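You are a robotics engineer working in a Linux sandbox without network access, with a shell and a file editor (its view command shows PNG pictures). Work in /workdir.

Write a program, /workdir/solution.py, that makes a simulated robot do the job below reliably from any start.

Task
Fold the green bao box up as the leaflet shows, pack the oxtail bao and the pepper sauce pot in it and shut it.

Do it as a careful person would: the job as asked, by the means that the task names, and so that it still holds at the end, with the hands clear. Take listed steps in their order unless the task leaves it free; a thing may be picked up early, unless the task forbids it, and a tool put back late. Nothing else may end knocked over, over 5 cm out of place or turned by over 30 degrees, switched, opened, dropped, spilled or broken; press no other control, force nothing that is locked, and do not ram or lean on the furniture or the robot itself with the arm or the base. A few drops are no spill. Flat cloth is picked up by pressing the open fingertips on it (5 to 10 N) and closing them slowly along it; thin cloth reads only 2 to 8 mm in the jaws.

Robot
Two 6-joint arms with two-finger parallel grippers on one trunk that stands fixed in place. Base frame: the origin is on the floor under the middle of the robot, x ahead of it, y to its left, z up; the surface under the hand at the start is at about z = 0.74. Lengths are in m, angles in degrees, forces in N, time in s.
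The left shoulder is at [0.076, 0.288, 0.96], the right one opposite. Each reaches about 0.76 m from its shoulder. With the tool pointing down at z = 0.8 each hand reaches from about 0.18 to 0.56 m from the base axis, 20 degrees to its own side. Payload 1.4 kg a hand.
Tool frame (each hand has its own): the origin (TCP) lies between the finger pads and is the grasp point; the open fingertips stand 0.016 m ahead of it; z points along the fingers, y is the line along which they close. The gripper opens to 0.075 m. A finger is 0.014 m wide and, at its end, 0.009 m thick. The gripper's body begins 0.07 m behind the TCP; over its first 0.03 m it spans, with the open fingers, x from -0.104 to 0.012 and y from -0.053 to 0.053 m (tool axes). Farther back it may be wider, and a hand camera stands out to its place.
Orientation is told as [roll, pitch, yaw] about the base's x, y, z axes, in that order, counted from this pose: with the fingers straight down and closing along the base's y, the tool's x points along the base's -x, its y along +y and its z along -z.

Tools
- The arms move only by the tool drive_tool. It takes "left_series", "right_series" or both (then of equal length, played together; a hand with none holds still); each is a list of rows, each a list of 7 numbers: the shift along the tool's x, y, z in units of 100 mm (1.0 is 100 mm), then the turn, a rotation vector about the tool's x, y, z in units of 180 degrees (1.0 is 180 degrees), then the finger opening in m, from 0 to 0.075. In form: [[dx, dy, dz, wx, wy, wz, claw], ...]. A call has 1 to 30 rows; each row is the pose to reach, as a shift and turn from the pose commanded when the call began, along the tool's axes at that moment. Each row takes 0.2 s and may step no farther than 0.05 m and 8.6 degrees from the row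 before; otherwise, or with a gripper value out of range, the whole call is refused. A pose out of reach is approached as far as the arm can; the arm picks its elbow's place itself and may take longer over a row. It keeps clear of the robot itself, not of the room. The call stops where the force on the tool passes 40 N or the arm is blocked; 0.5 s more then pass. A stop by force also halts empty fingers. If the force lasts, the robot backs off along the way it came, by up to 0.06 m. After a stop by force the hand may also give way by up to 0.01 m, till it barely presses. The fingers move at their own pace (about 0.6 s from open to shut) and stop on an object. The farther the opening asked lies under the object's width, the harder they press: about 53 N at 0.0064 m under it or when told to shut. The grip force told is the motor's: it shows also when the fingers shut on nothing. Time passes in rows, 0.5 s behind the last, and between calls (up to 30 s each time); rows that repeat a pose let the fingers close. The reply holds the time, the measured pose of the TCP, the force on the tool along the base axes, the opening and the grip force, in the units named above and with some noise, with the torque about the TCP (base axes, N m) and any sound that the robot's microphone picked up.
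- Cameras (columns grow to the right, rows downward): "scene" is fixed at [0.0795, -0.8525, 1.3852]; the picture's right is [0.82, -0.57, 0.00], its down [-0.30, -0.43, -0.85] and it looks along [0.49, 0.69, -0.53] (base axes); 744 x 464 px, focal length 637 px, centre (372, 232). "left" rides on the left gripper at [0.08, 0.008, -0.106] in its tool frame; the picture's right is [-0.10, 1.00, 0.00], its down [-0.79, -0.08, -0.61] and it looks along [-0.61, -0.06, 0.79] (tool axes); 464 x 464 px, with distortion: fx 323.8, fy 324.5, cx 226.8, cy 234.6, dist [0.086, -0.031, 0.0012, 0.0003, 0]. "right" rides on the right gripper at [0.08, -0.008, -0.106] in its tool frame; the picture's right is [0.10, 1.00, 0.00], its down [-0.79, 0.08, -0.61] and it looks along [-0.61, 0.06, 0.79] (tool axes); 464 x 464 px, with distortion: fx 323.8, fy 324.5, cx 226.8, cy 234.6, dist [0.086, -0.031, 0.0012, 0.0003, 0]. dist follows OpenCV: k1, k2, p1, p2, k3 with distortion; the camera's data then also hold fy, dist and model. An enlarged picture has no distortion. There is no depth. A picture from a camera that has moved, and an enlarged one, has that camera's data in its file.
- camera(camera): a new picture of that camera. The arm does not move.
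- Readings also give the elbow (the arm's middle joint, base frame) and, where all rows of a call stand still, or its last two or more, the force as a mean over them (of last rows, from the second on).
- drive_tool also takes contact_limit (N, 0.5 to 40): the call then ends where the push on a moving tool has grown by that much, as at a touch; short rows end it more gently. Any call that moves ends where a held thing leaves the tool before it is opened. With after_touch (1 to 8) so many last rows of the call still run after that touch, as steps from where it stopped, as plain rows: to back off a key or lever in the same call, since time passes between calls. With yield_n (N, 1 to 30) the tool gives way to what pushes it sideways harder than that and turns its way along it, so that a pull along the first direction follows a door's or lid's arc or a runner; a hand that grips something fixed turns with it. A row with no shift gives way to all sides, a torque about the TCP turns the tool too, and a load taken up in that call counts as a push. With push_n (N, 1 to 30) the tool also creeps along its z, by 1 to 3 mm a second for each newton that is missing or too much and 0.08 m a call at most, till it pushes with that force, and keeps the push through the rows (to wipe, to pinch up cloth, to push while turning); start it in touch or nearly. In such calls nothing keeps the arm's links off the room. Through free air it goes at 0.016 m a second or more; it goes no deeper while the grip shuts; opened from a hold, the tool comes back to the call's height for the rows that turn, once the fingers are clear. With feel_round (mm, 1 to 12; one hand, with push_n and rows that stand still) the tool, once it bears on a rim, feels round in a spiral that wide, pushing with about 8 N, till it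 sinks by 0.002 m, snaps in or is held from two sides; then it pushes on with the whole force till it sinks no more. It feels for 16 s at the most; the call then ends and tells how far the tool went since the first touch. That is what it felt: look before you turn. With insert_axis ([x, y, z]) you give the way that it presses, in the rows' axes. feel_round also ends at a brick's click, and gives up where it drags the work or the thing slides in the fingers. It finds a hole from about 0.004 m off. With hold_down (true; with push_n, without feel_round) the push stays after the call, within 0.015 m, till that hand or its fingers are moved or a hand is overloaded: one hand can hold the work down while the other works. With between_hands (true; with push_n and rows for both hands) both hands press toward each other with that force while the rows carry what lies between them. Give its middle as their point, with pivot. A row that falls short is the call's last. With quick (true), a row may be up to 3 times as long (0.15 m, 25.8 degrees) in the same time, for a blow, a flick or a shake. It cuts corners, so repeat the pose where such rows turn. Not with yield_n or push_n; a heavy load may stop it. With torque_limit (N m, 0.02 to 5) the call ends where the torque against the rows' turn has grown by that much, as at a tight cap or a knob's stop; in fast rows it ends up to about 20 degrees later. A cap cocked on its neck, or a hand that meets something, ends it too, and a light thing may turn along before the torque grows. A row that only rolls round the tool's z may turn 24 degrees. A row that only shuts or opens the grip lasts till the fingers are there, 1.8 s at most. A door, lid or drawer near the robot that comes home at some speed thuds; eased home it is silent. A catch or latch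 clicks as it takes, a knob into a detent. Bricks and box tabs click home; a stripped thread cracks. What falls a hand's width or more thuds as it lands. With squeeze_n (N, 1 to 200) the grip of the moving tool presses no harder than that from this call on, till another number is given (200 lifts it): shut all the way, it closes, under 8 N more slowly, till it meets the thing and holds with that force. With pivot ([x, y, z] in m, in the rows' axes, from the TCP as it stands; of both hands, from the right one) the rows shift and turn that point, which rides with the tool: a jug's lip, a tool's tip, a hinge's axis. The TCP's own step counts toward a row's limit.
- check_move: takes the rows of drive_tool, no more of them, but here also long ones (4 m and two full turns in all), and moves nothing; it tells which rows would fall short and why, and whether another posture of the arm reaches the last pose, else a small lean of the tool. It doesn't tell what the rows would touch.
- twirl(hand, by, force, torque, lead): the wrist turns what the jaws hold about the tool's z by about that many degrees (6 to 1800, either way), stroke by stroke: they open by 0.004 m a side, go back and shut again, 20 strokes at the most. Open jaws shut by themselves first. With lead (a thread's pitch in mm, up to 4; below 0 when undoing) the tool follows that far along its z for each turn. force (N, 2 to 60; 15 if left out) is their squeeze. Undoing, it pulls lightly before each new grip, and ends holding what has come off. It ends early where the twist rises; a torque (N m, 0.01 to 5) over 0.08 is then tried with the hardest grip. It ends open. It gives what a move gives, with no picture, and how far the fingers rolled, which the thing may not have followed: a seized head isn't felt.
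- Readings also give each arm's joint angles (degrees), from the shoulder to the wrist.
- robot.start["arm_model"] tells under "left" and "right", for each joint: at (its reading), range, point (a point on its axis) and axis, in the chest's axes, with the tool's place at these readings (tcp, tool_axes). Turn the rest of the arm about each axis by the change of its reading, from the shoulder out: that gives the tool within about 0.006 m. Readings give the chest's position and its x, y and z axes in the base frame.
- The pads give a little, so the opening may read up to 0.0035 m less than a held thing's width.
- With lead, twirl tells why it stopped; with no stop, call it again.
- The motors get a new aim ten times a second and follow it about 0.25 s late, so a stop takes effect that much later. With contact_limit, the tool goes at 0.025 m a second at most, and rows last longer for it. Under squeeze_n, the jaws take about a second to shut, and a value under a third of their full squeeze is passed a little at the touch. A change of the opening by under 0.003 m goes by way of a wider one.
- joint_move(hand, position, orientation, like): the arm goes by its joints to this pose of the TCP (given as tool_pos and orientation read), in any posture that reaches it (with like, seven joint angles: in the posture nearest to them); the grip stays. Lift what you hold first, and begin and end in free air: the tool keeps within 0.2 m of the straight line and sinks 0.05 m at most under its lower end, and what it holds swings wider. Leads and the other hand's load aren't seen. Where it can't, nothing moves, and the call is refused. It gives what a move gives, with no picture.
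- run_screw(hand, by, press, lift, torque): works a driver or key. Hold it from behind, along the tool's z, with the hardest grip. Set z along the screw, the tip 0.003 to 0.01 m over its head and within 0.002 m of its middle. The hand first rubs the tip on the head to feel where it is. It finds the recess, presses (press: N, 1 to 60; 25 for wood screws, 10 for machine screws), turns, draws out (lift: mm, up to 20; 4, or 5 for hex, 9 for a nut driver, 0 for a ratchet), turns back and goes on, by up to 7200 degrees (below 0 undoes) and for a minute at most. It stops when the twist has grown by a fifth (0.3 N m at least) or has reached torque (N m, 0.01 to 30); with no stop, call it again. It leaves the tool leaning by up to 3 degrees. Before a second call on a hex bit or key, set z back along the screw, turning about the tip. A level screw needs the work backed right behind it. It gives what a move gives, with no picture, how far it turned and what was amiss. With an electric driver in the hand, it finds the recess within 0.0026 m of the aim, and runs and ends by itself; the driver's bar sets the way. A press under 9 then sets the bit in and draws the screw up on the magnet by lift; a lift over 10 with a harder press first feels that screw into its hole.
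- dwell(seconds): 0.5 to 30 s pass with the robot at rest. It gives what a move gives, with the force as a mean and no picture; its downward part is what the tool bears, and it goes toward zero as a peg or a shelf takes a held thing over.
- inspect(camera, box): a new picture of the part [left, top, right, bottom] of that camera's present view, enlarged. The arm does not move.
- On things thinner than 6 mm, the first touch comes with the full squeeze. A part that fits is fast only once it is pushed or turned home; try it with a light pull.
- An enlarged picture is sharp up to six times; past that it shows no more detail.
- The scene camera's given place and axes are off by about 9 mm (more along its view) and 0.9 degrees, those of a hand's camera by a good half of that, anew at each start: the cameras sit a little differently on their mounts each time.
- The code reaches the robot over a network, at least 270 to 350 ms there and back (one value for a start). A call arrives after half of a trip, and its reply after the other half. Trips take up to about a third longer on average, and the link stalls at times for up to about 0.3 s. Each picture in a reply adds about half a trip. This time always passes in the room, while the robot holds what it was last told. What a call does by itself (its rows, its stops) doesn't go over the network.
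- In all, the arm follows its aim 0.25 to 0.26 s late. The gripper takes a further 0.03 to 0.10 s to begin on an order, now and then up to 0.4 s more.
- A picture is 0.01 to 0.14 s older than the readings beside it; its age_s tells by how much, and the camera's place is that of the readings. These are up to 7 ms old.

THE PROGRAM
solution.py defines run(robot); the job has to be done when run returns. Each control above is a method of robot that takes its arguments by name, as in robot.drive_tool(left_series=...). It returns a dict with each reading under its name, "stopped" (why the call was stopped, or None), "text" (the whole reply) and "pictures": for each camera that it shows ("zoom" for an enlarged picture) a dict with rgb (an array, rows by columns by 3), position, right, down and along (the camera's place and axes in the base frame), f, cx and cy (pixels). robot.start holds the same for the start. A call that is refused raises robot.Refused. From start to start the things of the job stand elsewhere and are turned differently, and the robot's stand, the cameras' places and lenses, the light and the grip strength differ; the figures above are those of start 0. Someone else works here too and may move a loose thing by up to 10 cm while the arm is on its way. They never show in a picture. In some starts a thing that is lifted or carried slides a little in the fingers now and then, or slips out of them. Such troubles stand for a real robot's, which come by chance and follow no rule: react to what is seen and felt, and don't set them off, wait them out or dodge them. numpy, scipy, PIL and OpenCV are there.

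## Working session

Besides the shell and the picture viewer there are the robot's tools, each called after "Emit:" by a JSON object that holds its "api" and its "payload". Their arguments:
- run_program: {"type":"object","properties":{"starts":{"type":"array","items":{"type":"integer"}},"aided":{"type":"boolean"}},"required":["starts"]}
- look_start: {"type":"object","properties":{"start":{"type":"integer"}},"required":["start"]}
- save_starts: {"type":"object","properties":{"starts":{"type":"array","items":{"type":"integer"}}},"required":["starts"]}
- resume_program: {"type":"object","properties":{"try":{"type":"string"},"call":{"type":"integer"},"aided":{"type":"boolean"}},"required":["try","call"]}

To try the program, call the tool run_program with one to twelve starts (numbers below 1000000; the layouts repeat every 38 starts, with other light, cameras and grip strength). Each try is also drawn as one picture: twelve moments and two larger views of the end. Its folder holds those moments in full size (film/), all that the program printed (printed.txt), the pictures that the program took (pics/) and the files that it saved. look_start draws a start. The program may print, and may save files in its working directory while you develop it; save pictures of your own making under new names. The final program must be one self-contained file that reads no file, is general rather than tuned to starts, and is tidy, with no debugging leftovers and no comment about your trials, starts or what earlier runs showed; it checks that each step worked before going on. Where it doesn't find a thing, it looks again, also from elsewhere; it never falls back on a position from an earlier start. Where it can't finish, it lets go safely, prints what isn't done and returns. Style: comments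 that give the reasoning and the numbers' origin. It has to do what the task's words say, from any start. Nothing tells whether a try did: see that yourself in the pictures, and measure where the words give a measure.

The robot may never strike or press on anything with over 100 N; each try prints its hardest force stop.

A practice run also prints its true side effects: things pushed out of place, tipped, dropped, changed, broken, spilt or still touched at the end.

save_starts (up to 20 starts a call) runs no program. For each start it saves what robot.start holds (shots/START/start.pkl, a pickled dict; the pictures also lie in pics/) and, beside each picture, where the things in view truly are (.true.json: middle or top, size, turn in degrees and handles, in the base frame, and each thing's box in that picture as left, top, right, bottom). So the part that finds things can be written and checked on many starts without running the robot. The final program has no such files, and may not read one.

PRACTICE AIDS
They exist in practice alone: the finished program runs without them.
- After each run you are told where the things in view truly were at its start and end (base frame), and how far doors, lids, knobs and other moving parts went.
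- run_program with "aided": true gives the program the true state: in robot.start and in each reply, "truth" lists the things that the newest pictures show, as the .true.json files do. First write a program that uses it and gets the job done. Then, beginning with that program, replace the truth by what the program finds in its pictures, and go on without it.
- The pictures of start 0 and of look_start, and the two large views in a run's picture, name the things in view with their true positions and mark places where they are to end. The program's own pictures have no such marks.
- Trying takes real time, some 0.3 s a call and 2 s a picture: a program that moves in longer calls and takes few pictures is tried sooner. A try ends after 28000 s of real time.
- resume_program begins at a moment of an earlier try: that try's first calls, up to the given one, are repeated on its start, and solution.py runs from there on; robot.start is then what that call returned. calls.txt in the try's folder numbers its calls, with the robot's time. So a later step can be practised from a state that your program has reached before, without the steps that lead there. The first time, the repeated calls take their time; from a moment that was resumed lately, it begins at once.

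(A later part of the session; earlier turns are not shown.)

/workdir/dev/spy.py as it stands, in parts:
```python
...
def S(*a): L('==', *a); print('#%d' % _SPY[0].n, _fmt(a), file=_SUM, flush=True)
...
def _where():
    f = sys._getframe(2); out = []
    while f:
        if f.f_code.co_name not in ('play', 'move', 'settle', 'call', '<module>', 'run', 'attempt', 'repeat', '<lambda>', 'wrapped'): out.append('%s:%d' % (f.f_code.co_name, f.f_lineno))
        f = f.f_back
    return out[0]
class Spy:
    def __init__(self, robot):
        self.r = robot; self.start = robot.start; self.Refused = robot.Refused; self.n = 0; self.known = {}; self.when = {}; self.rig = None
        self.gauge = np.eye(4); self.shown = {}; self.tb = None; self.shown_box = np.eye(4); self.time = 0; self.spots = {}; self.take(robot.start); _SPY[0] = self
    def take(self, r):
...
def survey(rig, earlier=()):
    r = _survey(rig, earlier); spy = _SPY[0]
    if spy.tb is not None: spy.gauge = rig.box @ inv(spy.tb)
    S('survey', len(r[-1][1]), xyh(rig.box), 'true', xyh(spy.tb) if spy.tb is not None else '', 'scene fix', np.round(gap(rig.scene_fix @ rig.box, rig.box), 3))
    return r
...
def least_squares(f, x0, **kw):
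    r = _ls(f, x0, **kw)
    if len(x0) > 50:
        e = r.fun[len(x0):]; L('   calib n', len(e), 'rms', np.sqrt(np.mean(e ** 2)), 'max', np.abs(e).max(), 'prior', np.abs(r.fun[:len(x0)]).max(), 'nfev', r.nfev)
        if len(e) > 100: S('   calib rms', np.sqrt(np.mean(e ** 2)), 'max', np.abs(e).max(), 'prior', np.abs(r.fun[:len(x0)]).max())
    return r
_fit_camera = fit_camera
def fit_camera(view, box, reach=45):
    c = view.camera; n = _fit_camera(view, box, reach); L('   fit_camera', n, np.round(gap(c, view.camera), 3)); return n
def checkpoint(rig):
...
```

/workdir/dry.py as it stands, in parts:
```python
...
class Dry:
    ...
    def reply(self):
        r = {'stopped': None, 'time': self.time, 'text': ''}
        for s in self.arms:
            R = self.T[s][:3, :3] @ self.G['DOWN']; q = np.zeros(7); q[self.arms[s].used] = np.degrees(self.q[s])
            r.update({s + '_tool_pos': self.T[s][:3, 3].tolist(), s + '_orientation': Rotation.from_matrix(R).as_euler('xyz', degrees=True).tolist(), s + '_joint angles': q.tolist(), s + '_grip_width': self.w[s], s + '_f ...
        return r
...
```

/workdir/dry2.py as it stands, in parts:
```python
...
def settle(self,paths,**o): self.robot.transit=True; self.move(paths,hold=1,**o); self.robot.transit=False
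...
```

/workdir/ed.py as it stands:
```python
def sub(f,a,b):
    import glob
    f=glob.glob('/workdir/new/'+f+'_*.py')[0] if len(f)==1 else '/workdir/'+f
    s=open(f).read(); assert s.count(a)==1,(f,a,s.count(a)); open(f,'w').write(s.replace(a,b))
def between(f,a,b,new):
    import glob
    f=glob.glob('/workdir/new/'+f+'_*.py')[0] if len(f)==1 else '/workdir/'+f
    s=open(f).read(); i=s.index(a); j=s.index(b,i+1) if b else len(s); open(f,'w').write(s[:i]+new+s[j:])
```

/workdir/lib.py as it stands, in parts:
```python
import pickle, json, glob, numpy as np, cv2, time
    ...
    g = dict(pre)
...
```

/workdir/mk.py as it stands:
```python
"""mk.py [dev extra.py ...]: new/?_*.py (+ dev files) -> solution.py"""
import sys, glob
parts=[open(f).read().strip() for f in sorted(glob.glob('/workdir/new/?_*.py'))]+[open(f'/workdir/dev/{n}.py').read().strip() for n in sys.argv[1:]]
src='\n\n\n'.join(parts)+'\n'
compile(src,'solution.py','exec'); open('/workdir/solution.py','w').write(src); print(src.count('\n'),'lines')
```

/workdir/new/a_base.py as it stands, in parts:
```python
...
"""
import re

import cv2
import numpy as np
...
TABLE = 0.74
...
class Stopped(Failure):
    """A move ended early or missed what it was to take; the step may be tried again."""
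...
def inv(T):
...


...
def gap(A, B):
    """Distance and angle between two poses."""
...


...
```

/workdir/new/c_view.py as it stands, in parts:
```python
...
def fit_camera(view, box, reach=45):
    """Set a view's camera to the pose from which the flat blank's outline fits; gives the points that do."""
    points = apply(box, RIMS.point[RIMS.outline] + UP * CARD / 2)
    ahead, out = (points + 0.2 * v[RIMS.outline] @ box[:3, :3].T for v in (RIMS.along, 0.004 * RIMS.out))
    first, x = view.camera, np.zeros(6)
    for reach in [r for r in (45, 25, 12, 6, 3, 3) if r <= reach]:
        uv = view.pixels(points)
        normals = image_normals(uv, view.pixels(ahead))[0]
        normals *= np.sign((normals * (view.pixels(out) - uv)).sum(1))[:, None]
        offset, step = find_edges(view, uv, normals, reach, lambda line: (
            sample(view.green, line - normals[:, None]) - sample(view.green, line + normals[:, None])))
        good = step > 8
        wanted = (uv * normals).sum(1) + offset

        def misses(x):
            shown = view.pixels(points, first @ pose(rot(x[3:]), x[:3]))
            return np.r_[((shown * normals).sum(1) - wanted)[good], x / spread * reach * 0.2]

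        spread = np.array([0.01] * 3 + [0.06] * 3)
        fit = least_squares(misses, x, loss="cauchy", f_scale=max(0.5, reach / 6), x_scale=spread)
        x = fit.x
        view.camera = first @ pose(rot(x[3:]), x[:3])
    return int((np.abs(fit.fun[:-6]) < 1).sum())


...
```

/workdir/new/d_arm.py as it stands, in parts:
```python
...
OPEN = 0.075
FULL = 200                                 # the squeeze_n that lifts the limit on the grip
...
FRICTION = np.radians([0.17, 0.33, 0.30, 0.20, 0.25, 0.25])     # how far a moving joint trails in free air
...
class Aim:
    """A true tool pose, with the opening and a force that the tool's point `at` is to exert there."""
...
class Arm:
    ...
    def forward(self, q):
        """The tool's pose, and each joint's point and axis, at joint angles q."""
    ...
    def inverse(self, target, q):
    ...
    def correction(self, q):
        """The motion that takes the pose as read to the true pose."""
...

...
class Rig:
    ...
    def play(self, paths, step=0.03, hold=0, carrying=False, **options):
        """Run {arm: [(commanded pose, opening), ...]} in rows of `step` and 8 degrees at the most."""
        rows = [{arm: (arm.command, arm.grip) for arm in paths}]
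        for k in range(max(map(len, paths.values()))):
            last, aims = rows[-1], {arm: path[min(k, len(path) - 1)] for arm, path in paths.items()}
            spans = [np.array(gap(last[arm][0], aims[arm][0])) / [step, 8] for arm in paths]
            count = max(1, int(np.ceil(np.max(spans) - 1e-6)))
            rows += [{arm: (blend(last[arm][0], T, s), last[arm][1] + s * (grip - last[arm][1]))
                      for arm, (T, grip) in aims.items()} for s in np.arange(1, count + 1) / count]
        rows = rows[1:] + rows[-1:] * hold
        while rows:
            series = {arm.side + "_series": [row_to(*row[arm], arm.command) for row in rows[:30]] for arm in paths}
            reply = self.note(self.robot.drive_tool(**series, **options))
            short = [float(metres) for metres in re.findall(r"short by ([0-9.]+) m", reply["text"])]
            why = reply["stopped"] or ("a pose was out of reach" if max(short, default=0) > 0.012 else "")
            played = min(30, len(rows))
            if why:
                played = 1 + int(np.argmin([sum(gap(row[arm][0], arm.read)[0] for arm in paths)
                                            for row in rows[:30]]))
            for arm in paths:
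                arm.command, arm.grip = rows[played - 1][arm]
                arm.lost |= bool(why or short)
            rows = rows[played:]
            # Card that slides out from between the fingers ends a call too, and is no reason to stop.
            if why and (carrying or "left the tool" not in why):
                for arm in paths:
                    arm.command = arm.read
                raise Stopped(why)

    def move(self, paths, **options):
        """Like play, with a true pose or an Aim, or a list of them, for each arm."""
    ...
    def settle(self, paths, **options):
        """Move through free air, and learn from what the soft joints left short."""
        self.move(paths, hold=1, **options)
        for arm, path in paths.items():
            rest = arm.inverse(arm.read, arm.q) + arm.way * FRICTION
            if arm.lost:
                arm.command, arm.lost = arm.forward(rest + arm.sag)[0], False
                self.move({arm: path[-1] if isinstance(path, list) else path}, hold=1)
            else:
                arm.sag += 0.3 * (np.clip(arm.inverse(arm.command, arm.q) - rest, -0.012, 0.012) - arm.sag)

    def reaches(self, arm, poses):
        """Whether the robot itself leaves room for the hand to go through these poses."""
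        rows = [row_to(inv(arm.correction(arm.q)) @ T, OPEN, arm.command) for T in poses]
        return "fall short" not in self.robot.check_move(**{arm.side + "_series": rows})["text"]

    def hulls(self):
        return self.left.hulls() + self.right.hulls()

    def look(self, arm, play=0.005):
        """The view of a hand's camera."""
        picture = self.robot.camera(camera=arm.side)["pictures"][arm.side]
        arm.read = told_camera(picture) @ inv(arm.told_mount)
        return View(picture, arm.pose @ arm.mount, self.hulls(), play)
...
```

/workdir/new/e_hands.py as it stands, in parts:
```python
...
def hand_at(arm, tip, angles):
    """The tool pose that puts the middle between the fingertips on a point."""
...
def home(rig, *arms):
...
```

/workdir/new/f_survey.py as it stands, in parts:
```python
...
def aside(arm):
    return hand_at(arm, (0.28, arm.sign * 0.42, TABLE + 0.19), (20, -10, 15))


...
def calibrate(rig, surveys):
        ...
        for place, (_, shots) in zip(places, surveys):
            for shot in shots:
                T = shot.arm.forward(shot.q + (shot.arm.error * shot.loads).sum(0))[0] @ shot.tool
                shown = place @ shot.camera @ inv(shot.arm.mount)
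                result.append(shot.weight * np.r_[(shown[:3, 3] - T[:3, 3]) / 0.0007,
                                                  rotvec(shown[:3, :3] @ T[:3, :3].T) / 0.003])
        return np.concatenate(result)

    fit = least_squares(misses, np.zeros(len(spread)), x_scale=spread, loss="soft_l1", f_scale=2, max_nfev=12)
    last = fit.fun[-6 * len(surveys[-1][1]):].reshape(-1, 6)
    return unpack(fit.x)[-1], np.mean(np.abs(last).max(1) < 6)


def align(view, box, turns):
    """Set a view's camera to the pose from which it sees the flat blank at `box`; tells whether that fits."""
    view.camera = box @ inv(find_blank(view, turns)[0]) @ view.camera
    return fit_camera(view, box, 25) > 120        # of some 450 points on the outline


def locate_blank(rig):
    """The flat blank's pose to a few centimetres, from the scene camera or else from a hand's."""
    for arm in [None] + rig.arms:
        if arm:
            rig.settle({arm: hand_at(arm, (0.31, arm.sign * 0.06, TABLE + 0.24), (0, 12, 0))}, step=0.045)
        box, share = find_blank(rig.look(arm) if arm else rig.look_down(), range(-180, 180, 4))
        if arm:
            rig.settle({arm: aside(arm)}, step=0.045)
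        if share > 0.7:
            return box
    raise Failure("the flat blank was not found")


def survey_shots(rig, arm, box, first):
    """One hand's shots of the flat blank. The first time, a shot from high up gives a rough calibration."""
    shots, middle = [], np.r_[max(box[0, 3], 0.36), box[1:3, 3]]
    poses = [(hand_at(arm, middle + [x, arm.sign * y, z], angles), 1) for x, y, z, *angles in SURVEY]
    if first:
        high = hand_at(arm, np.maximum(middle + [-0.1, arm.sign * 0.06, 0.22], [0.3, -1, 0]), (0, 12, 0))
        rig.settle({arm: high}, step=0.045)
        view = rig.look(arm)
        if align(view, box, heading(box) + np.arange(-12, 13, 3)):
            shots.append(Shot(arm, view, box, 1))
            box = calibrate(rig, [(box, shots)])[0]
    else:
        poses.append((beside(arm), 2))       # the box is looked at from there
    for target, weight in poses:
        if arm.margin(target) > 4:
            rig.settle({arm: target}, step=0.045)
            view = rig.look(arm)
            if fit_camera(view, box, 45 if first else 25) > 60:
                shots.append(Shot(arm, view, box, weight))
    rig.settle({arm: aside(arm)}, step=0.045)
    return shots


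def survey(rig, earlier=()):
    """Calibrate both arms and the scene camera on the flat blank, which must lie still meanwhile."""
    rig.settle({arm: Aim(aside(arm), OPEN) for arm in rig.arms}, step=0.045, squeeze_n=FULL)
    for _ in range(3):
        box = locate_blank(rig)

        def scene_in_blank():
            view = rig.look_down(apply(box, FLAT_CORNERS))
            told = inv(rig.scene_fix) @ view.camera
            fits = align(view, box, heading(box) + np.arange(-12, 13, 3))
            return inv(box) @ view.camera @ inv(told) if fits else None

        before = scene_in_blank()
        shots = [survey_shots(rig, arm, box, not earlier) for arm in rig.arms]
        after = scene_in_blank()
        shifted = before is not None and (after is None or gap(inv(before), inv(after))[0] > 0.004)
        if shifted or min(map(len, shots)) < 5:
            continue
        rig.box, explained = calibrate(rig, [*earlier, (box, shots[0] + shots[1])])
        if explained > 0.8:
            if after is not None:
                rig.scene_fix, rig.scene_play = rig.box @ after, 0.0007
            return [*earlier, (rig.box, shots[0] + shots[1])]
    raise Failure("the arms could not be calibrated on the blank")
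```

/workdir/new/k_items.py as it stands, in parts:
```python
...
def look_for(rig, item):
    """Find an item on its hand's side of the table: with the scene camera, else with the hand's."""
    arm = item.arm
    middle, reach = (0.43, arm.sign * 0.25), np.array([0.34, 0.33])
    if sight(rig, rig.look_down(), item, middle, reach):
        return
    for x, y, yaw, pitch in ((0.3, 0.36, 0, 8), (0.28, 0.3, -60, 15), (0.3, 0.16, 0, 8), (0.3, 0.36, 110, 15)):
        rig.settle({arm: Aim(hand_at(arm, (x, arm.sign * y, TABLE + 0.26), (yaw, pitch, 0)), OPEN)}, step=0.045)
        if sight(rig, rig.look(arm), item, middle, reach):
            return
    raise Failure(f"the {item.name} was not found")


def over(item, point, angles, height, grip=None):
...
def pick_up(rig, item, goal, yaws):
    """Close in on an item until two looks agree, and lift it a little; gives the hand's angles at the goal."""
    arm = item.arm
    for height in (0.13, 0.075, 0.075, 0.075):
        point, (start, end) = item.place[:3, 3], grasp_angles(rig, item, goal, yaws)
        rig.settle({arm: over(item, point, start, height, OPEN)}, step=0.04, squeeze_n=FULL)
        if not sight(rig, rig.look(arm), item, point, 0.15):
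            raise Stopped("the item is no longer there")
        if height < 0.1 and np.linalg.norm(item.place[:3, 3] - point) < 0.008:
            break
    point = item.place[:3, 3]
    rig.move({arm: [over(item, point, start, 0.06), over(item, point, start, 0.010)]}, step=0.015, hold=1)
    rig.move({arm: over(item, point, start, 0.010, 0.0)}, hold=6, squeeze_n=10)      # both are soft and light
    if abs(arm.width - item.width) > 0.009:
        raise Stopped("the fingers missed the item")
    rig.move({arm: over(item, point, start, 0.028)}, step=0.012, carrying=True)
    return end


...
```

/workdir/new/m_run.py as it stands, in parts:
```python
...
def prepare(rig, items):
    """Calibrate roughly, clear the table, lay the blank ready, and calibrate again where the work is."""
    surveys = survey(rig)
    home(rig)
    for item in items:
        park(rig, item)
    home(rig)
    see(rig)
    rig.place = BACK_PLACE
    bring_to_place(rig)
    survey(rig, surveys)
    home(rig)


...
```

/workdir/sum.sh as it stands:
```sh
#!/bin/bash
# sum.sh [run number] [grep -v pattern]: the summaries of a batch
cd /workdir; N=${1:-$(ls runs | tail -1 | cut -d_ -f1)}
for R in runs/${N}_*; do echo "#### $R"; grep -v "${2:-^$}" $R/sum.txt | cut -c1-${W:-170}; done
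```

View /workdir/v/a.png

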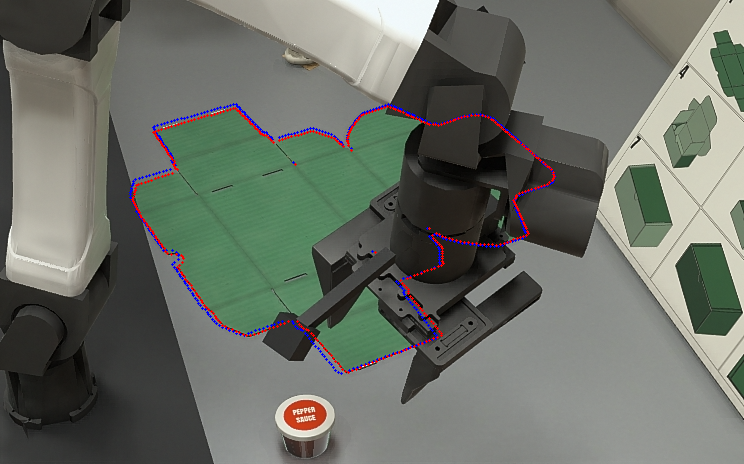

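```bash
cd /workdir && python3 - <<'E'
from ed import *
sub('dev/spy.py',"self.gauge = np.eye(4); self.shown","self.step = ''; self.gauge = np.eye(4); self.shown")
sub('a','import re\n\n','')
sub('d','''            short = [float(metres) for metres in re.findall(r"short by ([0-9.]+) m", reply["text"])]
            why = reply["stopped"] or ("a pose was out of reach" if max(short, default=0) > 0.012 else "")
            played = min(30, len(rows))
''','''            why, played = reply["stopped"], min(30, len(rows))
''')
sub('d','arm.lost |= bool(why or short)','arm.lost |= bool(why) or f"{arm.side} hand out of reach" in reply["text"]')
between('d','        self.move(paths, hold=1, **options)\n        for arm, path','    def reaches','''        self.move(paths, hold=1, **options)
        for arm, path in paths.items():
            end = path[-1] if isinstance(path, list) else path
            rest = arm.inverse(arm.read, arm.q) + arm.way * FRICTION
            if arm.lost:
                arm.command, arm.lost = arm.forward(rest + arm.sag)[0], False
                self.move({arm: end}, hold=1)
            else:
                arm.sag += 0.3 * (np.clip(arm.inverse(arm.command, arm.q) - rest, -0.012, 0.012) - arm.sag)
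            if gap(arm.pose, end.target if isinstance(end, Aim) else end)[0] > 0.02:
                raise Stopped("a pose was out of reach")

    def swing(self, targets):
        """A long way through free air, with open jaws: even in the joints, it meets none of their ends."""
        paths = {}
        for arm, target in targets.items():
            way = np.linspace(arm.q, arm.inverse(inv(arm.correction(arm.q)) @ target, arm.zero), 5)[1:-1]
            paths[arm] = [Aim(T, OPEN) for T in [arm.correction(q) @ arm.forward(q)[0] for q in way] + [target]]
        self.settle(paths, step=0.045, squeeze_n=FULL)

''')
sub('f','return hand_at(arm, (0.28, arm.sign * 0.42, TABLE + 0.19), (20, -10, 15))','return hand_at(arm, (0.15, arm.sign * 0.53, TABLE + 0.19), (-30, 0, 0))')
sub('f','''            rig.settle({arm: hand_at(arm, (0.31, arm.sign * 0.06, TABLE + 0.24), (0, 12, 0))}, step=0.045)''','''            rig.swing({arm: hand_at(arm, (0.31, arm.sign * 0.06, TABLE + 0.24), (0, 12, 0))})''')
sub('f','''            rig.settle({arm: aside(arm)}, step=0.045)
        if share''','''            rig.swing({arm: aside(arm)})
        if share''')
sub('f','rig.settle({arm: high}, step=0.045)','rig.swing({arm: high})')
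sub('f','rig.settle({arm: target}, step=0.045)','rig.swing({arm: target})')
sub('f','    rig.settle({arm: aside(arm)}, step=0.045)\n    return','    rig.swing({arm: aside(arm)})\n    return')
sub('f','rig.settle({arm: Aim(aside(arm), OPEN) for arm in rig.arms}, step=0.045, squeeze_n=FULL)','rig.swing({arm: aside(arm) for arm in rig.arms})')
sub('f','fit_camera(view, box, 45 if first else 25) > 60','fit_camera(view, box) > 60')
sub('f','fit_camera(view, box, 25) > 120','fit_camera(view, box) > 120')
sub('c','def fit_camera(view, box, reach=45):','def fit_camera(view, box):')
sub('c','for reach in [r for r in (45, 25, 12, 6, 3, 3) if r <= reach]:','for reach in (22, 12, 6, 3, 3):')
sub('dev/spy.py','''def fit_camera(view, box, reach=45):
    c = view.camera; n = _fit_camera(view, box, reach)''','''def fit_camera(view, box):
    c = view.camera; n = _fit_camera(view, box)''')
sub('f','''    fit = least_squares(misses, np.zeros(len(spread)), x_scale=spread, loss="soft_l1", f_scale=2, max_nfev=12)
''','''    fit = least_squares(misses, np.zeros(len(spread)), x_scale=spread, loss="soft_l1", f_scale=2, max_nfev=8)
    fit = least_squares(misses, fit.x, x_scale=spread, loss="cauchy", f_scale=2.5, max_nfev=6)
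''')
sub('m','''    surveys = survey(rig)
    home(rig)
''','''    surveys = survey(rig)
''')
sub('k','rig.settle({arm: Aim(hand_at(arm, (x, arm.sign * y, TABLE + 0.26), (yaw, pitch, 0)), OPEN)}, step=0.045)','rig.swing({arm: hand_at(arm, (x, arm.sign * y, TABLE + 0.26), (yaw, pitch, 0))})')
sub('k','rig.settle({arm: over(item, point, start, height, OPEN)}, step=0.04, squeeze_n=FULL)','rig.swing({arm: over(item, point, start, height).target})')
sub('dev/spy.py',"('play', 'move', 'settle',","('play', 'move', 'settle', 'swing',")
sub('dev/spy.py',"if len(e) > 100: S(","if len(e) > 100 and kw['loss'] == 'cauchy': S(")
sub('dev/spy.py',"S('   calib rms', np.sqrt(np.mean(e ** 2)),","S('   calib med', np.median(np.abs(e)) * 1.48, 'over 6:', int((np.abs(e) > 6).sum()),")
E
python3 mk.py spy truth; cat dry2.py | head -70
```

```text
1703 lines
"""Dry run of the whole chain in new/: joint margins, trunk, card (transit rows), items, arm against arm."""
import sys, glob, numpy as np
import clear as C
from dry import Dry
from lib import shot, shot_truth
G={}
for f in sorted(glob.glob('/workdir/new/?_*.py')): exec(compile(open(f).read().replace('length) < 0.014','length) < 9'),f,'exec'),G)
globals().update({k:v for k,v in G.items() if not k.startswith('__')})
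class D2(Dry):
    def __init__(s,start,warn=3): Dry.__init__(s,dict(G,Arm=C.Arm),start,warn); s.rig=None; s.items=[]; s.check=False; s.hook=D2.row; s.worst={}
    def where(s):
        f=sys._getframe(); out=[]
        while f:
            if '/new/' in f.f_code.co_filename and f.f_code.co_name not in ('play','move','attempt','repeat','<lambda>'): out.append('%s:%d'%(f.f_code.co_name,f.f_lineno))
            f=f.f_back
        return ' < '.join(out[:3])
    def note(s,kind,mm,what,lim):
        if mm<lim and mm<s.worst.get(kind,(999,))[0]: s.worst[kind]=(mm,what)
    def row(s):
        for side in s.moving:
            T,w,q=s.T[side],s.w[side],s.q[side]
            P=C.all_parts(side,T,w,q); N=[n for n,v in P.items() if n not in('upper','elbow','fore') for _ in v]; V=np.vstack([v for n,v in P.items() if n not in('upper','elbow','fore')])
            d=V[:,0]-np.interp(np.abs(V[:,1]),(0.17,0.3),(0.175,0.05)); s.note(side+' trunk',d.min()*1000,N[d.argmin()]+str(np.round(V[d.argmin()],2)),0)
            if not s.check: continue
            w_=s.where()
            if s.transit and "drag" not in w_:
                c=C.clearance(side,T,w,C.card_points(s.rig.folds,s.rig.box),True,q); n=min(c,key=lambda k:c[k][0]+(99 if c[k][1]=='table' else 0)); s.note(side+' card',c[n][0],n+'-'+c[n][1],6)
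            for it in s.items:
                if it.place is not None and it.arm.side==side and not any(k in w_ for k in ('pick_up','put_down','park','pack')):
                    t=np.linspace(0,6.28,16); Q=np.array([it.place[:3,3]+[r*np.cos(a),r*np.sin(a),z] for a in t for r,z in ((it.half_axes[0]+.006,.03),(.02,.042))])
                    c=C.clearance(side,T,w,(Q,np.zeros(len(Q),int)),True,q); n=min(c,key=lambda k:c[k][0]+(999 if c[k][1]=='table' else 0))
                    if c[n][1]!='table': s.note(side+' item',c[n][0],n,20)
        if s.check and np.linalg.norm(s.T['left'][:3,3]-s.T['right'][:3,3])<0.33:
            b=C.between(s.T['left'],s.w['left'],s.T['right'],s.w['right']).split(); s.note('arms',float(b[1]),b[0],15)
    def drive_tool(s,**kw):
        s.moving=[k for k in s.arms if k+'_series' in kw]; s.worst={}
        r=Dry.drive_tool(s,**kw)
        if s.worst: print('#%d'%s.n,{k:'%.0f %s'%v for k,v in s.worst.items()},s.where())
        for k in s.arms: r[k+'_grip_width']=max(s.w[k],s.held.get(k,0.0011))
        return r
    def check_move(s,**k): return {'text':''}
    held={}; transit=False
def fresh(k=0,box=None,check=True):
    robot=D2(shot(k)); rig=Rig(robot); robot.rig=rig; rig.box=rig.place=box
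    rig.settle({a:Aim(aside(a),OPEN) for a in rig.arms}); home(rig); robot.check=check
    for a in rig.arms: a.lost=False
    return rig
def nosee(rig): rig.seen=dict(rig.folds)
G['see']=nosee
_settle=Rig.settle
def settle(self,paths,**o): self.robot.transit=True; self.move(paths,hold=1,**o); self.robot.transit=False
Rig.settle=settle
def sight(rig,view,item,middle,reach):
    rig.robot.held={item.arm.side:item.width}; return True
G['sight']=sight; Rig.look=lambda *a,**k:None; Rig.look_down=lambda *a,**k:None
def chain(rig,stages,dx=0,dy=0,dh=0):
    items=things_to_pack(rig); rig.robot.items=items
    for it in items: it.place=pose(rz(40),it.parking)
    G['bring_to_place']=lambda rig,slack=1: setattr(rig,'box',lying(rig.place[0,3]+dx,rig.place[1,3]+dy,heading(rig.place)+dh))
    rig.place=BACK_PLACE
    for name,stage in STAGES[1:]:
        G['bring_to_place'](rig); rig.robot.check=name[:9] in stages or any(s in name for s in stages); t=rig.robot.time
        print('==',name); stage(rig,items); rig.robot.held={}; print('   %.0f s'%(rig.robot.time-t))
        if 'pack' in name: rig.robot.items=[]
if __name__=='__main__':
    if sys.argv[4:]: G['STIFFNESS']=STIFFNESS*1e3
    a=[float(v) for v in sys.argv[1:4]]
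    chain(fresh(0,BACK_PLACE),sys.argv[4:],*a)
```

Emit:
{"api": "run_program", "payload": {"starts": [2,8,12,13], "aided": true}}

```text
start 2: the program ran to its end; ended at 50 s after 24 calls; force stops 0; side effects: none; picture: runs/077_start2/film.png
truly, at the start (base frame, m): green bao box middle [0.45, 0.201, 0.741], turned -93.0 degrees; oxtail bao middle [0.306, 0.426, 0.761], turned -159.0 degrees; green bao box inside top [0.454, 0.2, 0.742], turned -93.0 degrees; pepper sauce pot middle [0.203, -0.131, 0.756], turned -67.0 degrees; green bao box right front ear middle [0.356, 0.093, 0.741], turned to -0.0 degrees (shut 90.0, open 0.0); green bao box left front ear middle [0.369, 0.319, 0.741], turned to -0.0 degrees (shut 90.0, open 0.0); green bao box right inner wall middle [0.439, 0.005, 0.741], turned to 0.0 degrees (shut 90.0, open 0.0); green bao box right wall top middle [0.441, 0.041, 0.741], turned to 0.0 degrees (shut 90.0, open 0.0); green bao box front wall middle [0.361, 0.206, 0.741], turned to 0.0 degrees (shut 90.0, open 0.0); green bao box right outer wall middle [0.443, 0.076, 0.741], turned to -0.0 degrees (shut 90.0, open 0.0); green bao box left wall top middle [0.459, 0.361, 0.741], turned to 0.0 degrees (shut 90.0, open 0.0); green bao box left outer wall middle [0.457, 0.325, 0.741], turned to -0.0 degrees (shut 90.0, open 0.0); green bao box left inner wall middle [0.461, 0.396, 0.741], turned to 0.0 degrees (shut 90.0, open 0.0); green bao box right back ear middle [0.532, 0.083, 0.741], turned to 0.0 degrees (shut 90.0, open 0.0); green bao box left back ear middle [0.545, 0.309, 0.741], turned to 0.0 degrees (shut 90.0, open 0.0); green bao box back wall middle [0.54, 0.196, 0.741], turned to -0.0 degrees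 (shut 90.0, open 0.0)
truly, at the end (base frame, m): green bao box middle [0.45, 0.201, 0.741], turned -93.0 degrees; oxtail bao middle [0.306, 0.426, 0.761], turned -159.0 degrees; green bao box inside top [0.454, 0.2, 0.742], turned -93.0 degrees; pepper sauce pot middle [0.203, -0.131, 0.756], turned -67.0 degrees; green bao box front wall middle [0.361, 0.206, 0.741], turned to 0.0 degrees (shut 90.0, open 0.0); green bao box left front ear middle [0.369, 0.319, 0.741], turned to -0.0 degrees (shut 90.0, open 0.0); green bao box left outer wall middle [0.457, 0.325, 0.741], turned to -0.0 degrees (shut 90.0, open 0.0); green bao box right front ear middle [0.356, 0.093, 0.741], turned to -0.0 degrees (shut 90.0, open 0.0); green bao box left wall top middle [0.459, 0.361, 0.741], turned to 0.0 degrees (shut 90.0, open 0.0); green bao box back wall middle [0.54, 0.196, 0.741], turned to -0.0 degrees (shut 90.0, open 0.0); green bao box right outer wall middle [0.443, 0.076, 0.741], turned to -0.0 degrees (shut 90.0, open 0.0); green bao box left back ear middle [0.545, 0.309, 0.741], turned to 0.0 degrees (shut 90.0, open 0.0); green bao box left inner wall middle [0.461, 0.396, 0.741], turned to 0.0 degrees (shut 90.0, open 0.0); green bao box right wall top middle [0.441, 0.041, 0.741], turned to 0.0 degrees (shut 90.0, open 0.0); green bao box right back ear middle [0.532, 0.083, 0.741], turned to 0.0 degrees (shut 90.0, open 0.0); green bao box right inner wall middle [0.439, 0.005, 0.741], turned to 0.0 degrees (shut 90.0, open 0.0)
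truly, parts that move: green bao box right front ear turns from 90 (shut) to 0 (open) degrees: -0 at the start, -0 to -0 on the way, -0 at the end; green bao box left front ear turns from 90 (shut) to 0 (open) degrees: -0 at the start, -0 to -0 on the way, -0 at the end; green bao box right inner wall turns from 90 (shut) to 0 (open) degrees: 0 at the start, 0 to 0 on the way, 0 at the end; green bao box right wall top turns from 90 (shut) to 0 (open) degrees: 0 at the start, 0 to 0 on the way, 0 at the end; green bao box front wall turns from 90 (shut) to 0 (open) degrees: 0 at the start, 0 to 0 on the way, 0 at the end; green bao box right outer wall turns from 90 (shut) to 0 (open) degrees: -0 at the start, -0 to -0 on the way, -0 at the end; green bao box left wall top turns from 90 (shut) to 0 (open) degrees: 0 at the start, 0 to 0 on the way, 0 at the end; green bao box left outer wall turns from 90 (shut) to 0 (open) degrees: -0 at the start, -0 to -0 on the way, -0 at the end

start 8: the program ran to its end; ended at 930 s after 470 calls; force stops 0; side effects: none; picture: runs/077_start8/film.png
truly, at the start (base frame, m): green bao box middle [0.428, -0.002, 0.741], turned -148.0 degrees; oxtail bao middle [0.485, 0.289, 0.761], turned -54.0 degrees; green bao box inside top [0.431, -0.006, 0.742], turned -148.0 degrees; pepper sauce pot middle [0.416, -0.32, 0.756], turned -165.0 degrees; green bao box right wall top middle [0.293, -0.089, 0.741], turned to 0.0 degrees (shut 90.0, open 0.0); green bao box right inner wall middle [0.263, -0.108, 0.741], turned to -0.0 degrees (shut 90.0, open 0.0); green bao box right outer wall middle [0.323, -0.069, 0.741], turned to -0.0 degrees (shut 90.0, open 0.0); green bao box right back ear middle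 [0.38, -0.137, 0.741], turned to 0.0 degrees (shut 90.0, open 0.0); green bao box front wall middle [0.381, 0.073, 0.741], turned to 0.0 degrees (shut 90.0, open 0.0); green bao box right front ear middle [0.286, 0.011, 0.741], turned to -0.0 degrees (shut 90.0, open 0.0); green bao box right lid wing middle [0.434, -0.211, 0.741], turned to 0.0 degrees (shut 90.0, open 0.0); green bao box left front ear middle [0.477, 0.132, 0.741], turned to -0.0 degrees (shut 90.0, open 0.0); green bao box back wall middle [0.477, -0.078, 0.741], turned to -0.0 degrees (shut 90.0, open 0.0); green bao box lid middle [0.524, -0.153, 0.741], turned to -0.0 degrees (shut 90.0, open 0.0); green bao box left outer wall middle [0.533, 0.064, 0.741], turned to -0.0 degrees (shut 90.0, open 0.0); green bao box left wall top middle [0.564, 0.084, 0.741], turned to 0.0 degrees (shut 90.0, open 0.0)
truly, at the end (base frame, m): green bao box middle [0.417, 0.016, 0.741], turned -83.0 degrees; oxtail bao middle [0.392, 0.504, 0.761], turned -60.0 degrees; green bao box inside top [0.421, 0.017, 0.742], turned -83.0 degrees; pepper sauce pot middle [0.377, -0.4, 0.756], turned -166.0 degrees; green bao box left inner wall middle [0.398, 0.177, 0.803], turned to 45.5 degrees (shut 90.0, open 0.0); green bao box left wall top middle [0.399, 0.169, 0.769], turned to 9.7 degrees (shut 90.0, open 0.0); green bao box left lid wing middle [0.517, 0.136, 0.85], turned to -0.6 degrees (shut 90.0, open 0.0); green bao box right inner wall middle [0.439, -0.178, 0.741], turned to 0.0 degrees (shut 90.0, open 0.0); green bao box left outer wall middle [0.403, 0.137, 0.755], turned to 23.9 degrees (shut 90.0, open 0.0); green bao box right wall top middle [0.435, -0.143, 0.741], turned to -0.0 degrees (shut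 90.0, open 0.0); green bao box left front ear middle [0.373, 0.101, 0.775], turned to 87.4 degrees (shut 90.0, open 0.0); green bao box left back ear middle [0.455, 0.111, 0.781], turned to 87.3 degrees (shut 90.0, open 0.0); green bao box right front ear middle [0.394, -0.077, 0.775], turned to 87.4 degrees (shut 90.0, open 0.0); green bao box right lid wing middle [0.541, -0.078, 0.85], turned to 0.1 degrees (shut 90.0, open 0.0); green bao box right outer wall middle [0.431, -0.108, 0.741], turned to 0.0 degrees (shut 90.0, open 0.0); green bao box right back ear middle [0.475, -0.067, 0.781], turned to 88.9 degrees (shut 90.0, open 0.0)
truly, parts that move: green bao box right wall top turns from 90 (shut) to 0 (open) degrees: 0 at the start, -0.6 to 0.6 on the way, -0 at the end; green bao box right inner wall turns from 90 (shut) to 0 (open) degrees: -0 at the start, -0 to 0.6 on the way, 0 at the end; green bao box right outer wall turns from 90 (shut) to 0 (open) degrees: -0 at the start, -0.1 to 2.7 on the way, 0 at the end; green bao box right back ear turns from 90 (shut) to 0 (open) degrees: 0 at the start, -13.6 to 164.2 on the way, 88.9 at the end; green bao box front wall turns from 90 (shut) to 0 (open) degrees: 0 at the start, -0.5 to 145.1 on the way, 85.1 at the end; green bao box right front ear turns from 90 (shut) to 0 (open) degrees: -0 at the start, -8.7 to 164.6 on the way, 87.4 at the end; green bao box right lid wing turns from 90 (shut) to 0 (open) degrees: 0 at the start, -0.1 to 0.3 on the way, 0.1 at the end; green bao box left front ear turns from 90 (shut) to 0 (open) degrees: -0 at the start, -8.7 to 163 on the way, 87.4 at the end

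start 12: the program ran to its end; ended at 839 s after 446 calls; force stops 0; side effects: none; picture: runs/077_start12/film.png
truly, at the start (base frame, m): green bao box middle [0.316, 0.012, 0.741], turned -78.0 degrees; oxtail bao middle [0.438, 0.339, 0.761], turned -153.0 degrees; green bao box inside top [0.32, 0.013, 0.742], turned -78.0 degrees; pepper sauce pot middle [0.258, -0.293, 0.756], turned -5.0 degrees; green bao box right wall top middle [0.35, -0.145, 0.741], turned to 0.0 degrees (shut 90.0, open 0.0); green bao box right outer wall middle [0.342, -0.11, 0.741], turned to -0.0 degrees (shut 90.0, open 0.0); green bao box right inner wall middle [0.357, -0.179, 0.741], turned to 0.0 degrees (shut 90.0, open 0.0); green bao box right front ear middle [0.254, -0.117, 0.741], turned to -0.0 degrees (shut 90.0, open 0.0); green bao box right back ear middle [0.426, -0.08, 0.741], turned to 0.0 degrees (shut 90.0, open 0.0); green bao box left front ear middle [0.207, 0.104, 0.741], turned to -0.0 degrees (shut 90.0, open 0.0); green bao box left outer wall middle [0.29, 0.134, 0.741], turned to -0.0 degrees (shut 90.0, open 0.0); green bao box left wall top middle [0.283, 0.169, 0.741], turned to 0.0 degrees (shut 90.0, open 0.0); green bao box front wall middle [0.229, -0.007, 0.741], turned to 0.0 degrees (shut 90.0, open 0.0); green bao box left inner wall middle [0.275, 0.203, 0.741], turned to 0.0 degrees (shut 90.0, open 0.0); green bao box left back ear middle [0.379, 0.141, 0.741], turned to 0.0 degrees (shut 90.0, open 0.0); green bao box back wall middle [0.404, 0.031, 0.741], turned to -0.0 degrees (shut 90.0, open 0.0)
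truly, at the end (base frame, m): green bao box middle [0.423, 0.019, 0.741], turned -83.0 degrees; oxtail bao middle [0.398, 0.511, 0.761], turned -178.0 degrees; green bao box inside top [0.427, 0.019, 0.742], turned -83.0 degrees; pepper sauce pot middle [0.391, -0.395, 0.756], turned -5.0 degrees; green bao box left inner wall middle [0.404, 0.176, 0.809], turned to 39.7 degrees (shut 90.0, open 0.0); green bao box left wall top middle [0.405, 0.169, 0.775], turned to 12.1 degrees (shut 90.0, open 0.0); green bao box left lid wing middle [0.524, 0.139, 0.849], turned to 1.2 degrees (shut 90.0, open 0.0); green bao box right inner wall middle [0.446, -0.175, 0.741], turned to 0.1 degrees (shut 90.0, open 0.0); green bao box left outer wall middle [0.409, 0.138, 0.757], turned to 29.2 degrees (shut 90.0, open 0.0); green bao box left back ear middle [0.461, 0.115, 0.781], turned to 85.4 degrees (shut 90.0, open 0.0); green bao box right wall top middle [0.442, -0.14, 0.741], turned to 0.1 degrees (shut 90.0, open 0.0); green bao box left front ear middle [0.379, 0.104, 0.775], turned to 88.0 degrees (shut 90.0, open 0.0); green bao box right front ear middle [0.4, -0.073, 0.775], turned to 88.6 degrees (shut 90.0, open 0.0); green bao box right lid wing middle [0.55, -0.075, 0.849], turned to -0.4 degrees (shut 90.0, open 0.0); green bao box right outer wall middle [0.438, -0.105, 0.741], turned to 0.0 degrees (shut 90.0, open 0.0); green bao box right back ear middle [0.482, -0.065, 0.781], turned to 86.5 degrees (shut 90.0, open 0.0)
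truly, parts that move: green bao box right wall top turns from 90 (shut) to 0 (open) degrees: 0 at the start, -0.6 to 1.5 on the way, 0.1 at the end; green bao box right outer wall turns from 90 (shut) to 0 (open) degrees: -0 at the start, -0.6 to 3.4 on the way, 0 at the end; green bao box right inner wall turns from 90 (shut) to 0 (open) degrees: 0 at the start, 0 to 0.6 on the way, 0.1 at the end; green bao box right front ear turns from 90 (shut) to 0 (open) degrees: -0 at the start, -8.6 to 165.5 on the way, 88.6 at the end; green bao box right back ear turns from 90 (shut) to 0 (open) degrees: 0 at the start, -12.8 to 162.9 on the way, 86.5 at the end; green bao box left front ear turns from 90 (shut) to 0 (open) degrees: -0 at the start, -8.6 to 165 on the way, 88 at the end; green bao box left outer wall turns from 90 (shut) to 0 (open) degrees: -0 at the start, -0.5 to 64.8 on the way, 29.2 at the end; green bao box left wall top turns from 90 (shut) to 0 (open) degrees: 0 at the start, -0.5 to 27.6 on the way, 12.1 at the end

start 13: the program ran to its end; ended at 947 s after 480 calls; force stops 0; side effects: none; picture: runs/077_start13/film.png
truly, at the start (base frame, m): green bao box middle [0.428, -0.012, 0.741], turned -121.0 degrees; oxtail bao middle [0.597, 0.315, 0.761], turned 38.0 degrees; green bao box inside top [0.431, -0.014, 0.742], turned -121.0 degrees; pepper sauce pot middle [0.429, -0.342, 0.756], turned -51.0 degrees; green bao box right inner wall middle [0.328, -0.181, 0.741], turned to 0.0 degrees (shut 90.0, open 0.0); green bao box right wall top middle [0.346, -0.15, 0.741], turned to 0.0 degrees (shut 90.0, open 0.0); green bao box right outer wall middle [0.364, -0.119, 0.741], turned to -0.0 degrees (shut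 90.0, open 0.0); green bao box right back ear middle [0.446, -0.154, 0.741], turned to 0.0 degrees (shut 90.0, open 0.0)
truly, at the end (base frame, m): green bao box middle [0.411, 0.003, 0.741], turned -88.0 degrees; oxtail bao middle [0.393, 0.499, 0.761], turned 0.0 degrees; green bao box inside top [0.415, 0.003, 0.742], turned -88.0 degrees; pepper sauce pot middle [0.366, -0.406, 0.756], turned -52.0 degrees; green bao box left inner wall middle [0.405, 0.166, 0.803], turned to 46.0 degrees (shut 90.0, open 0.0); green bao box left wall top middle [0.406, 0.157, 0.77], turned to 8.4 degrees (shut 90.0, open 0.0); green bao box right inner wall middle [0.418, -0.192, 0.741], turned to 0.1 degrees (shut 90.0, open 0.0); green bao box left lid wing middle [0.519, 0.114, 0.85], turned to 1.4 degrees (shut 90.0, open 0.0); green bao box right wall top middle [0.416, -0.157, 0.741], turned to 0.1 degrees (shut 90.0, open 0.0); green bao box right lid wing middle [0.527, -0.101, 0.85], turned to 0.1 degrees (shut 90.0, open 0.0); green bao box left outer wall middle [0.407, 0.125, 0.755], turned to 24.0 degrees (shut 90.0, open 0.0); green bao box right front ear middle [0.38, -0.087, 0.775], turned to 88.4 degrees (shut 90.0, open 0.0); green bao box left front ear middle [0.374, 0.092, 0.775], turned to 86.6 degrees (shut 90.0, open 0.0); green bao box left back ear middle [0.456, 0.095, 0.781], turned to 86.3 degrees (shut 90.0, open 0.0); green bao box right outer wall middle [0.415, -0.121, 0.741], turned to -0.0 degrees (shut 90.0, open 0.0); green bao box right back ear middle [0.462, -0.085, 0.781], turned to 87.5 degrees (shut 90.0, open 0.0)
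truly, parts that move: green bao box right inner wall turns from 90 (shut) to 0 (open) degrees: 0 at the start, -0.3 to 0.7 on the way, 0.1 at the end; green bao box right wall top turns from 90 (shut) to 0 (open) degrees: 0 at the start, -0.6 to 1.1 on the way, 0.1 at the end; green bao box right outer wall turns from 90 (shut) to 0 (open) degrees: -0 at the start, -0.1 to 3.6 on the way, -0 at the end; green bao box right back ear turns from 90 (shut) to 0 (open) degrees: 0 at the start, -14.3 to 162.4 on the way, 87.5 at the end; green bao box front wall turns from 90 (shut) to 0 (open) degrees: 0 at the start, 0 to 144.6 on the way, 84.5 at the end; green bao box left front ear turns from 90 (shut) to 0 (open) degrees: -0 at the start, -7.5 to 162.2 on the way, 86.6 at the end; green bao box right front ear turns from 90 (shut) to 0 (open) degrees: -0 at the start, -7.5 to 168.1 on the way, 88.4 at the end; green bao box left outer wall turns from 90 (shut) to 0 (open) degrees: -0 at the start, -0.5 to 54.1 on the way, 24 at the end
```

```bash
cd /workdir && W=200 ./sum.sh
```

```text
#### runs/077_start12
#0 STAGE get ready
#2    find_blank (310,-10,16.0) 0.732
#3    find_blank (310,0,13.0) 0.782
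#44    find_blank (310,0,13.0) 0.772
#44    calib med 1.38 over 6: 1 max 10.582 prior 2.447
#44 survey 19 (305,3,10.6) true (316,12,12.0) scene fix [0.01, 2.443]
#45   item bao (693,-35,44.0) 0.56 true (435,327,-154.4)
#61   item sauce pot (640,-328,0.0) 0.462 true None
#63   item sauce pot (385,-166,0.0) 0.421 true (239,-301,-6.4)
#68   item sauce pot (235,-304,0.0) 0.975 true (239,-301,-6.4)
#73   item sauce pot (235,-304,0.0) 0.974 true (239,-301,-6.4)
#81   item sauce pot (366,-412,0.0) 0.972 true (370,-406,-6.4)
#85   see (305,3,10.7)  
#85 drag  t=133 real=182
#95   see (383,14,12.9)  
#137    calib med 1.232 over 6: 1 max 7.82 prior 2.443
#137 survey 17 (382,13,12.9) true (394,25,14.0) scene fix [0.013, 2.42]
#138 STAGE fold the back wall up
#141   see (382,13,13.2)  
#141 raise_back  t=245 real=327
#155   see (382,13,13.1) lw=24 
#155 raise_back  t=276 real=372
#176   see (383,13,13.2) back=43 lw=2 
#176 overfold_back  t=318 real=445
#189   see (381,12,13.6) back=84 
#189 STAGE fold the front wall up
#189 drag  t=352 real=497
#198   see (398,-1,2.0)  
#198 overfold_front  t=373 real=533
#213   see (398,-0,2.3) front=33 back=79 
#213 overfold_front  t=402 real=578
#224   see (399,-0,2.6) front=85 rfe=-1 
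#224 STAGE fold the ears in
#224 fold_ears right t=430 real=619
#231   see (400,-0,2.5)  
#243   see (406,7,5.6) back=70 rbe=76 
#251   see (405,6,4.9) back=62 rbe=87 
#260   see (406,6,5.1) rfe=89 
#266   see (406,6,5.5)  
#266 fold_ears left t=506 real=813
#273   see (405,6,5.0)  
#285   see (405,6,5.2) back=59 lbe=86 
#294   see (406,5,5.1) lfe=88 
#300   see (407,6,5.2)  
#300 STAGE fold and lock the side walls
#300 fold_side left t=568 real=975
#306   see (407,7,5.4)  
#320   see (408,6,5.3) lo=29 lt=12 li=40 
#341   RETREAT Stopped('the edge was not caught')
#347   see (408,6,5.2) lbe=86 
#347 fold_side left t=658 real=1139
#353   see (408,7,5.4)  
#374   RETREAT Stopped('the edge was not caught')
#380   see (409,6,5.2)  
#380 fold_side left t=717 real=1243
#386   see (409,6,5.3)  
#407   RETREAT Stopped('the edge was not caught')
#413   see (409,5,5.5)  
#413 fold_side left t=777 real=1347
#419   see (410,6,5.5)  
#440   RETREAT Stopped('the edge was not caught')
#446   see (411,6,5.8)  
#446 FAILED Failure('the left side wall is not locked') t=837 real=1453
#446   RETREAT Failure('the left side wall is not locked')
#### runs/077_start13
#0 STAGE get ready
#42    calib med 0.825 over 6: 4 max 21.72 prior 1.28
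#42 survey 18 (431,-14,-31.1) true (428,-12,-31.0) scene fix [0.012, 0.658]
#46   item bao (600,315,32.0) 0.615 true (600,312,37.9)
#77   see (431,-15,-30.6)  
#77 drag  t=130 real=167
#86   see (343,135,-21.3)  
#86 drag  t=153 real=204
#97   see (325,124,-2.0)  
#97 drag  t=182 real=246
#105   see (369,23,12.9)  
#105 drag  t=202 real=279
#113   see (375,18,14.3)  
#155    calib med 0.969 over 6: 4 max 21.637 prior 1.469
#155 survey 16 (374,18,13.8) true (372,20,14.0) scene fix [0.014, 0.665]
#156 STAGE fold the back wall up
#159   see (375,18,14.2)  
#159 raise_back  t=309 real=417
#173   see (375,18,14.2) lw=24 
#173 raise_back  t=341 real=465
#194   see (377,19,13.8) back=43 lw=2 
#194 overfold_back  t=384 real=539
#207   see (377,19,13.6) back=84 
#207 STAGE fold the front wall up
#207 drag  t=419 real=593
#215   see (402,4,3.3)  
#215 drag  t=437 real=618
#224   see (405,2,1.4)  
#224 overfold_front  t=456 real=646
#239   see (408,1,1.7) front=34 back=78 
#239 overfold_front  t=486 real=695
#250   see (408,1,1.7) front=84 rfe=-1 
#250 STAGE fold the ears in
#250 fold_ears right t=515 real=746
#257   see (410,1,1.8)  
#269   see (417,6,5.0) back=70 rbe=78 
#277   see (416,5,4.1) back=62 rbe=88 
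#286   see (417,5,4.3) rfe=90 
#292   see (419,6,4.9)  
#292 fold_ears left t=593 real=952
#299   see (420,5,4.6)  
#311   see (420,6,5.0) lbe=88 
#320   see (421,5,4.1) lfe=87 
#326   see (423,5,4.6)  
#326 STAGE fold and lock the side walls
#326 drag  t=656 real=1113
#334   see (412,2,1.4)  
#334 fold_side left t=674 real=1143
#340   see (412,2,1.5)  
#354   see (412,1,1.5) lo=24 lt=8 li=46 
#375   RETREAT Stopped('the edge was not caught')
#381   see (412,1,1.7)  
#381 fold_side left t=764 real=1306
#387   see (412,1,1.8)  
#408   RETREAT Stopped('the edge was not caught')
#414   see (412,2,1.7)  
#414 fold_side left t=825 real=1411
#420   see (412,2,1.8)  
#441   RETREAT Stopped('the edge was not caught')
#447   see (413,2,1.7)  
#447 fold_side left t=886 real=1524
#453   see (413,2,1.5)  
#474   RETREAT Stopped('the edge was not caught')
#480   see (413,1,1.7)  
#480 FAILED Failure('the left side wall is not locked') t=945 real=1629
#480   RETREAT Failure('the left side wall is not locked')
#### runs/077_start2
#0 STAGE get ready
#21 FAILED Stopped('a pose was out of reach') t=39 real=48
#21   RETREAT Stopped('a pose was out of reach')
#### runs/077_start8
#0 STAGE get ready
#42    calib med 1.157 over 6: 0 max 3.195 prior 2.443
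#42 survey 17 (426,-11,-58.7) true (428,-2,-58.0) scene fix [0.022, 0.345]
#46   item bao (428,258,4.0) 0.498 true (486,279,-54.7)
#49   item bao (486,284,120.0) 0.598 true (486,279,-54.7)
#57   item bao (397,503,120.0) 0.546 true (396,496,-60.7)
#65   item sauce pot (407,-333,0.0) 0.966 true (410,-329,-165.7)
#73   item sauce pot (366,-412,0.0) 0.972 true (370,-408,-166.7)
#77   see (426,-11,-58.2)  
#77 drag  t=131 real=172
#85   see (356,123,-47.6)  
#85 drag  t=151 real=201
#93   see (368,123,-20.5)  
#93 drag  t=170 real=226
#101   see (356,122,8.1)  
#101 drag  t=189 real=255
#112   see (369,28,13.4)  
#112 drag  t=214 real=299
#120   see (376,17,14.6)  
#162    calib med 1.202 over 6: 1 max 9.053 prior 2.188
#162 survey 17 (375,15,13.9) true (378,25,15.0) scene fix [0.022, 0.432]
#163 STAGE fold the back wall up
#166   see (375,15,14.2)  
#166 raise_back  t=321 real=434
#180   see (375,15,14.2) lw=24 
#180 raise_back  t=352 real=481
#201   see (377,17,14.2) back=43 lw=2 
#201 overfold_back  t=396 real=554
#214   see (376,17,14.5) back=84 
#214 STAGE fold the front wall up
#214 drag  t=431 real=604
#222   see (399,2,2.0)  
#222 overfold_front  t=450 real=632
#237   see (402,3,3.9) front=38 back=78 
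#237 overfold_front  t=481 real=682
#248   see (403,3,3.9) front=85 rfe=-1 
#248 STAGE fold the ears in
#248 fold_ears right t=510 real=733
#255   see (406,4,4.5)  
#267   see (407,5,5.1) back=58 rbe=79 
#275   see (407,4,5.1) back=61 rbe=89 
#284   see (408,5,5.0) rfe=88 
#290   see (409,5,5.5)  
#290 fold_ears left t=588 real=938
#297   see (409,5,5.5)  
#309   see (409,5,5.5) lbe=88 lw=-1 
#318   see (410,5,5.1) lfe=88 
#324   see (411,5,4.9)  
#324 STAGE fold and lock the side walls
#324 fold_side left t=652 real=1102
#330   see (412,5,5.2)  
#344   see (412,5,5.2) lo=24 lt=10 li=46 
#365   RETREAT Stopped('the edge was not caught')
#371   see (412,5,5.2)  
#371 fold_side left t=744 real=1269
#377   see (413,5,5.0)  
#398   RETREAT Stopped('the edge was not caught')
#404   see (413,5,5.2)  
#404 fold_side left t=805 real=1378
#410   see (414,6,5.0)  
#431   RETREAT Stopped('the edge was not caught')
#437   see (413,6,5.2)  
#437 fold_side left t=866 real=1488
#443   see (414,6,5.5)  
#464   RETREAT Stopped('the edge was not caught')
#470   see (414,6,5.2)  
#470 FAILED Failure('the left side wall is not locked') t=928 real=1600
#470   RETREAT Failure('the left side wall is not locked')
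```

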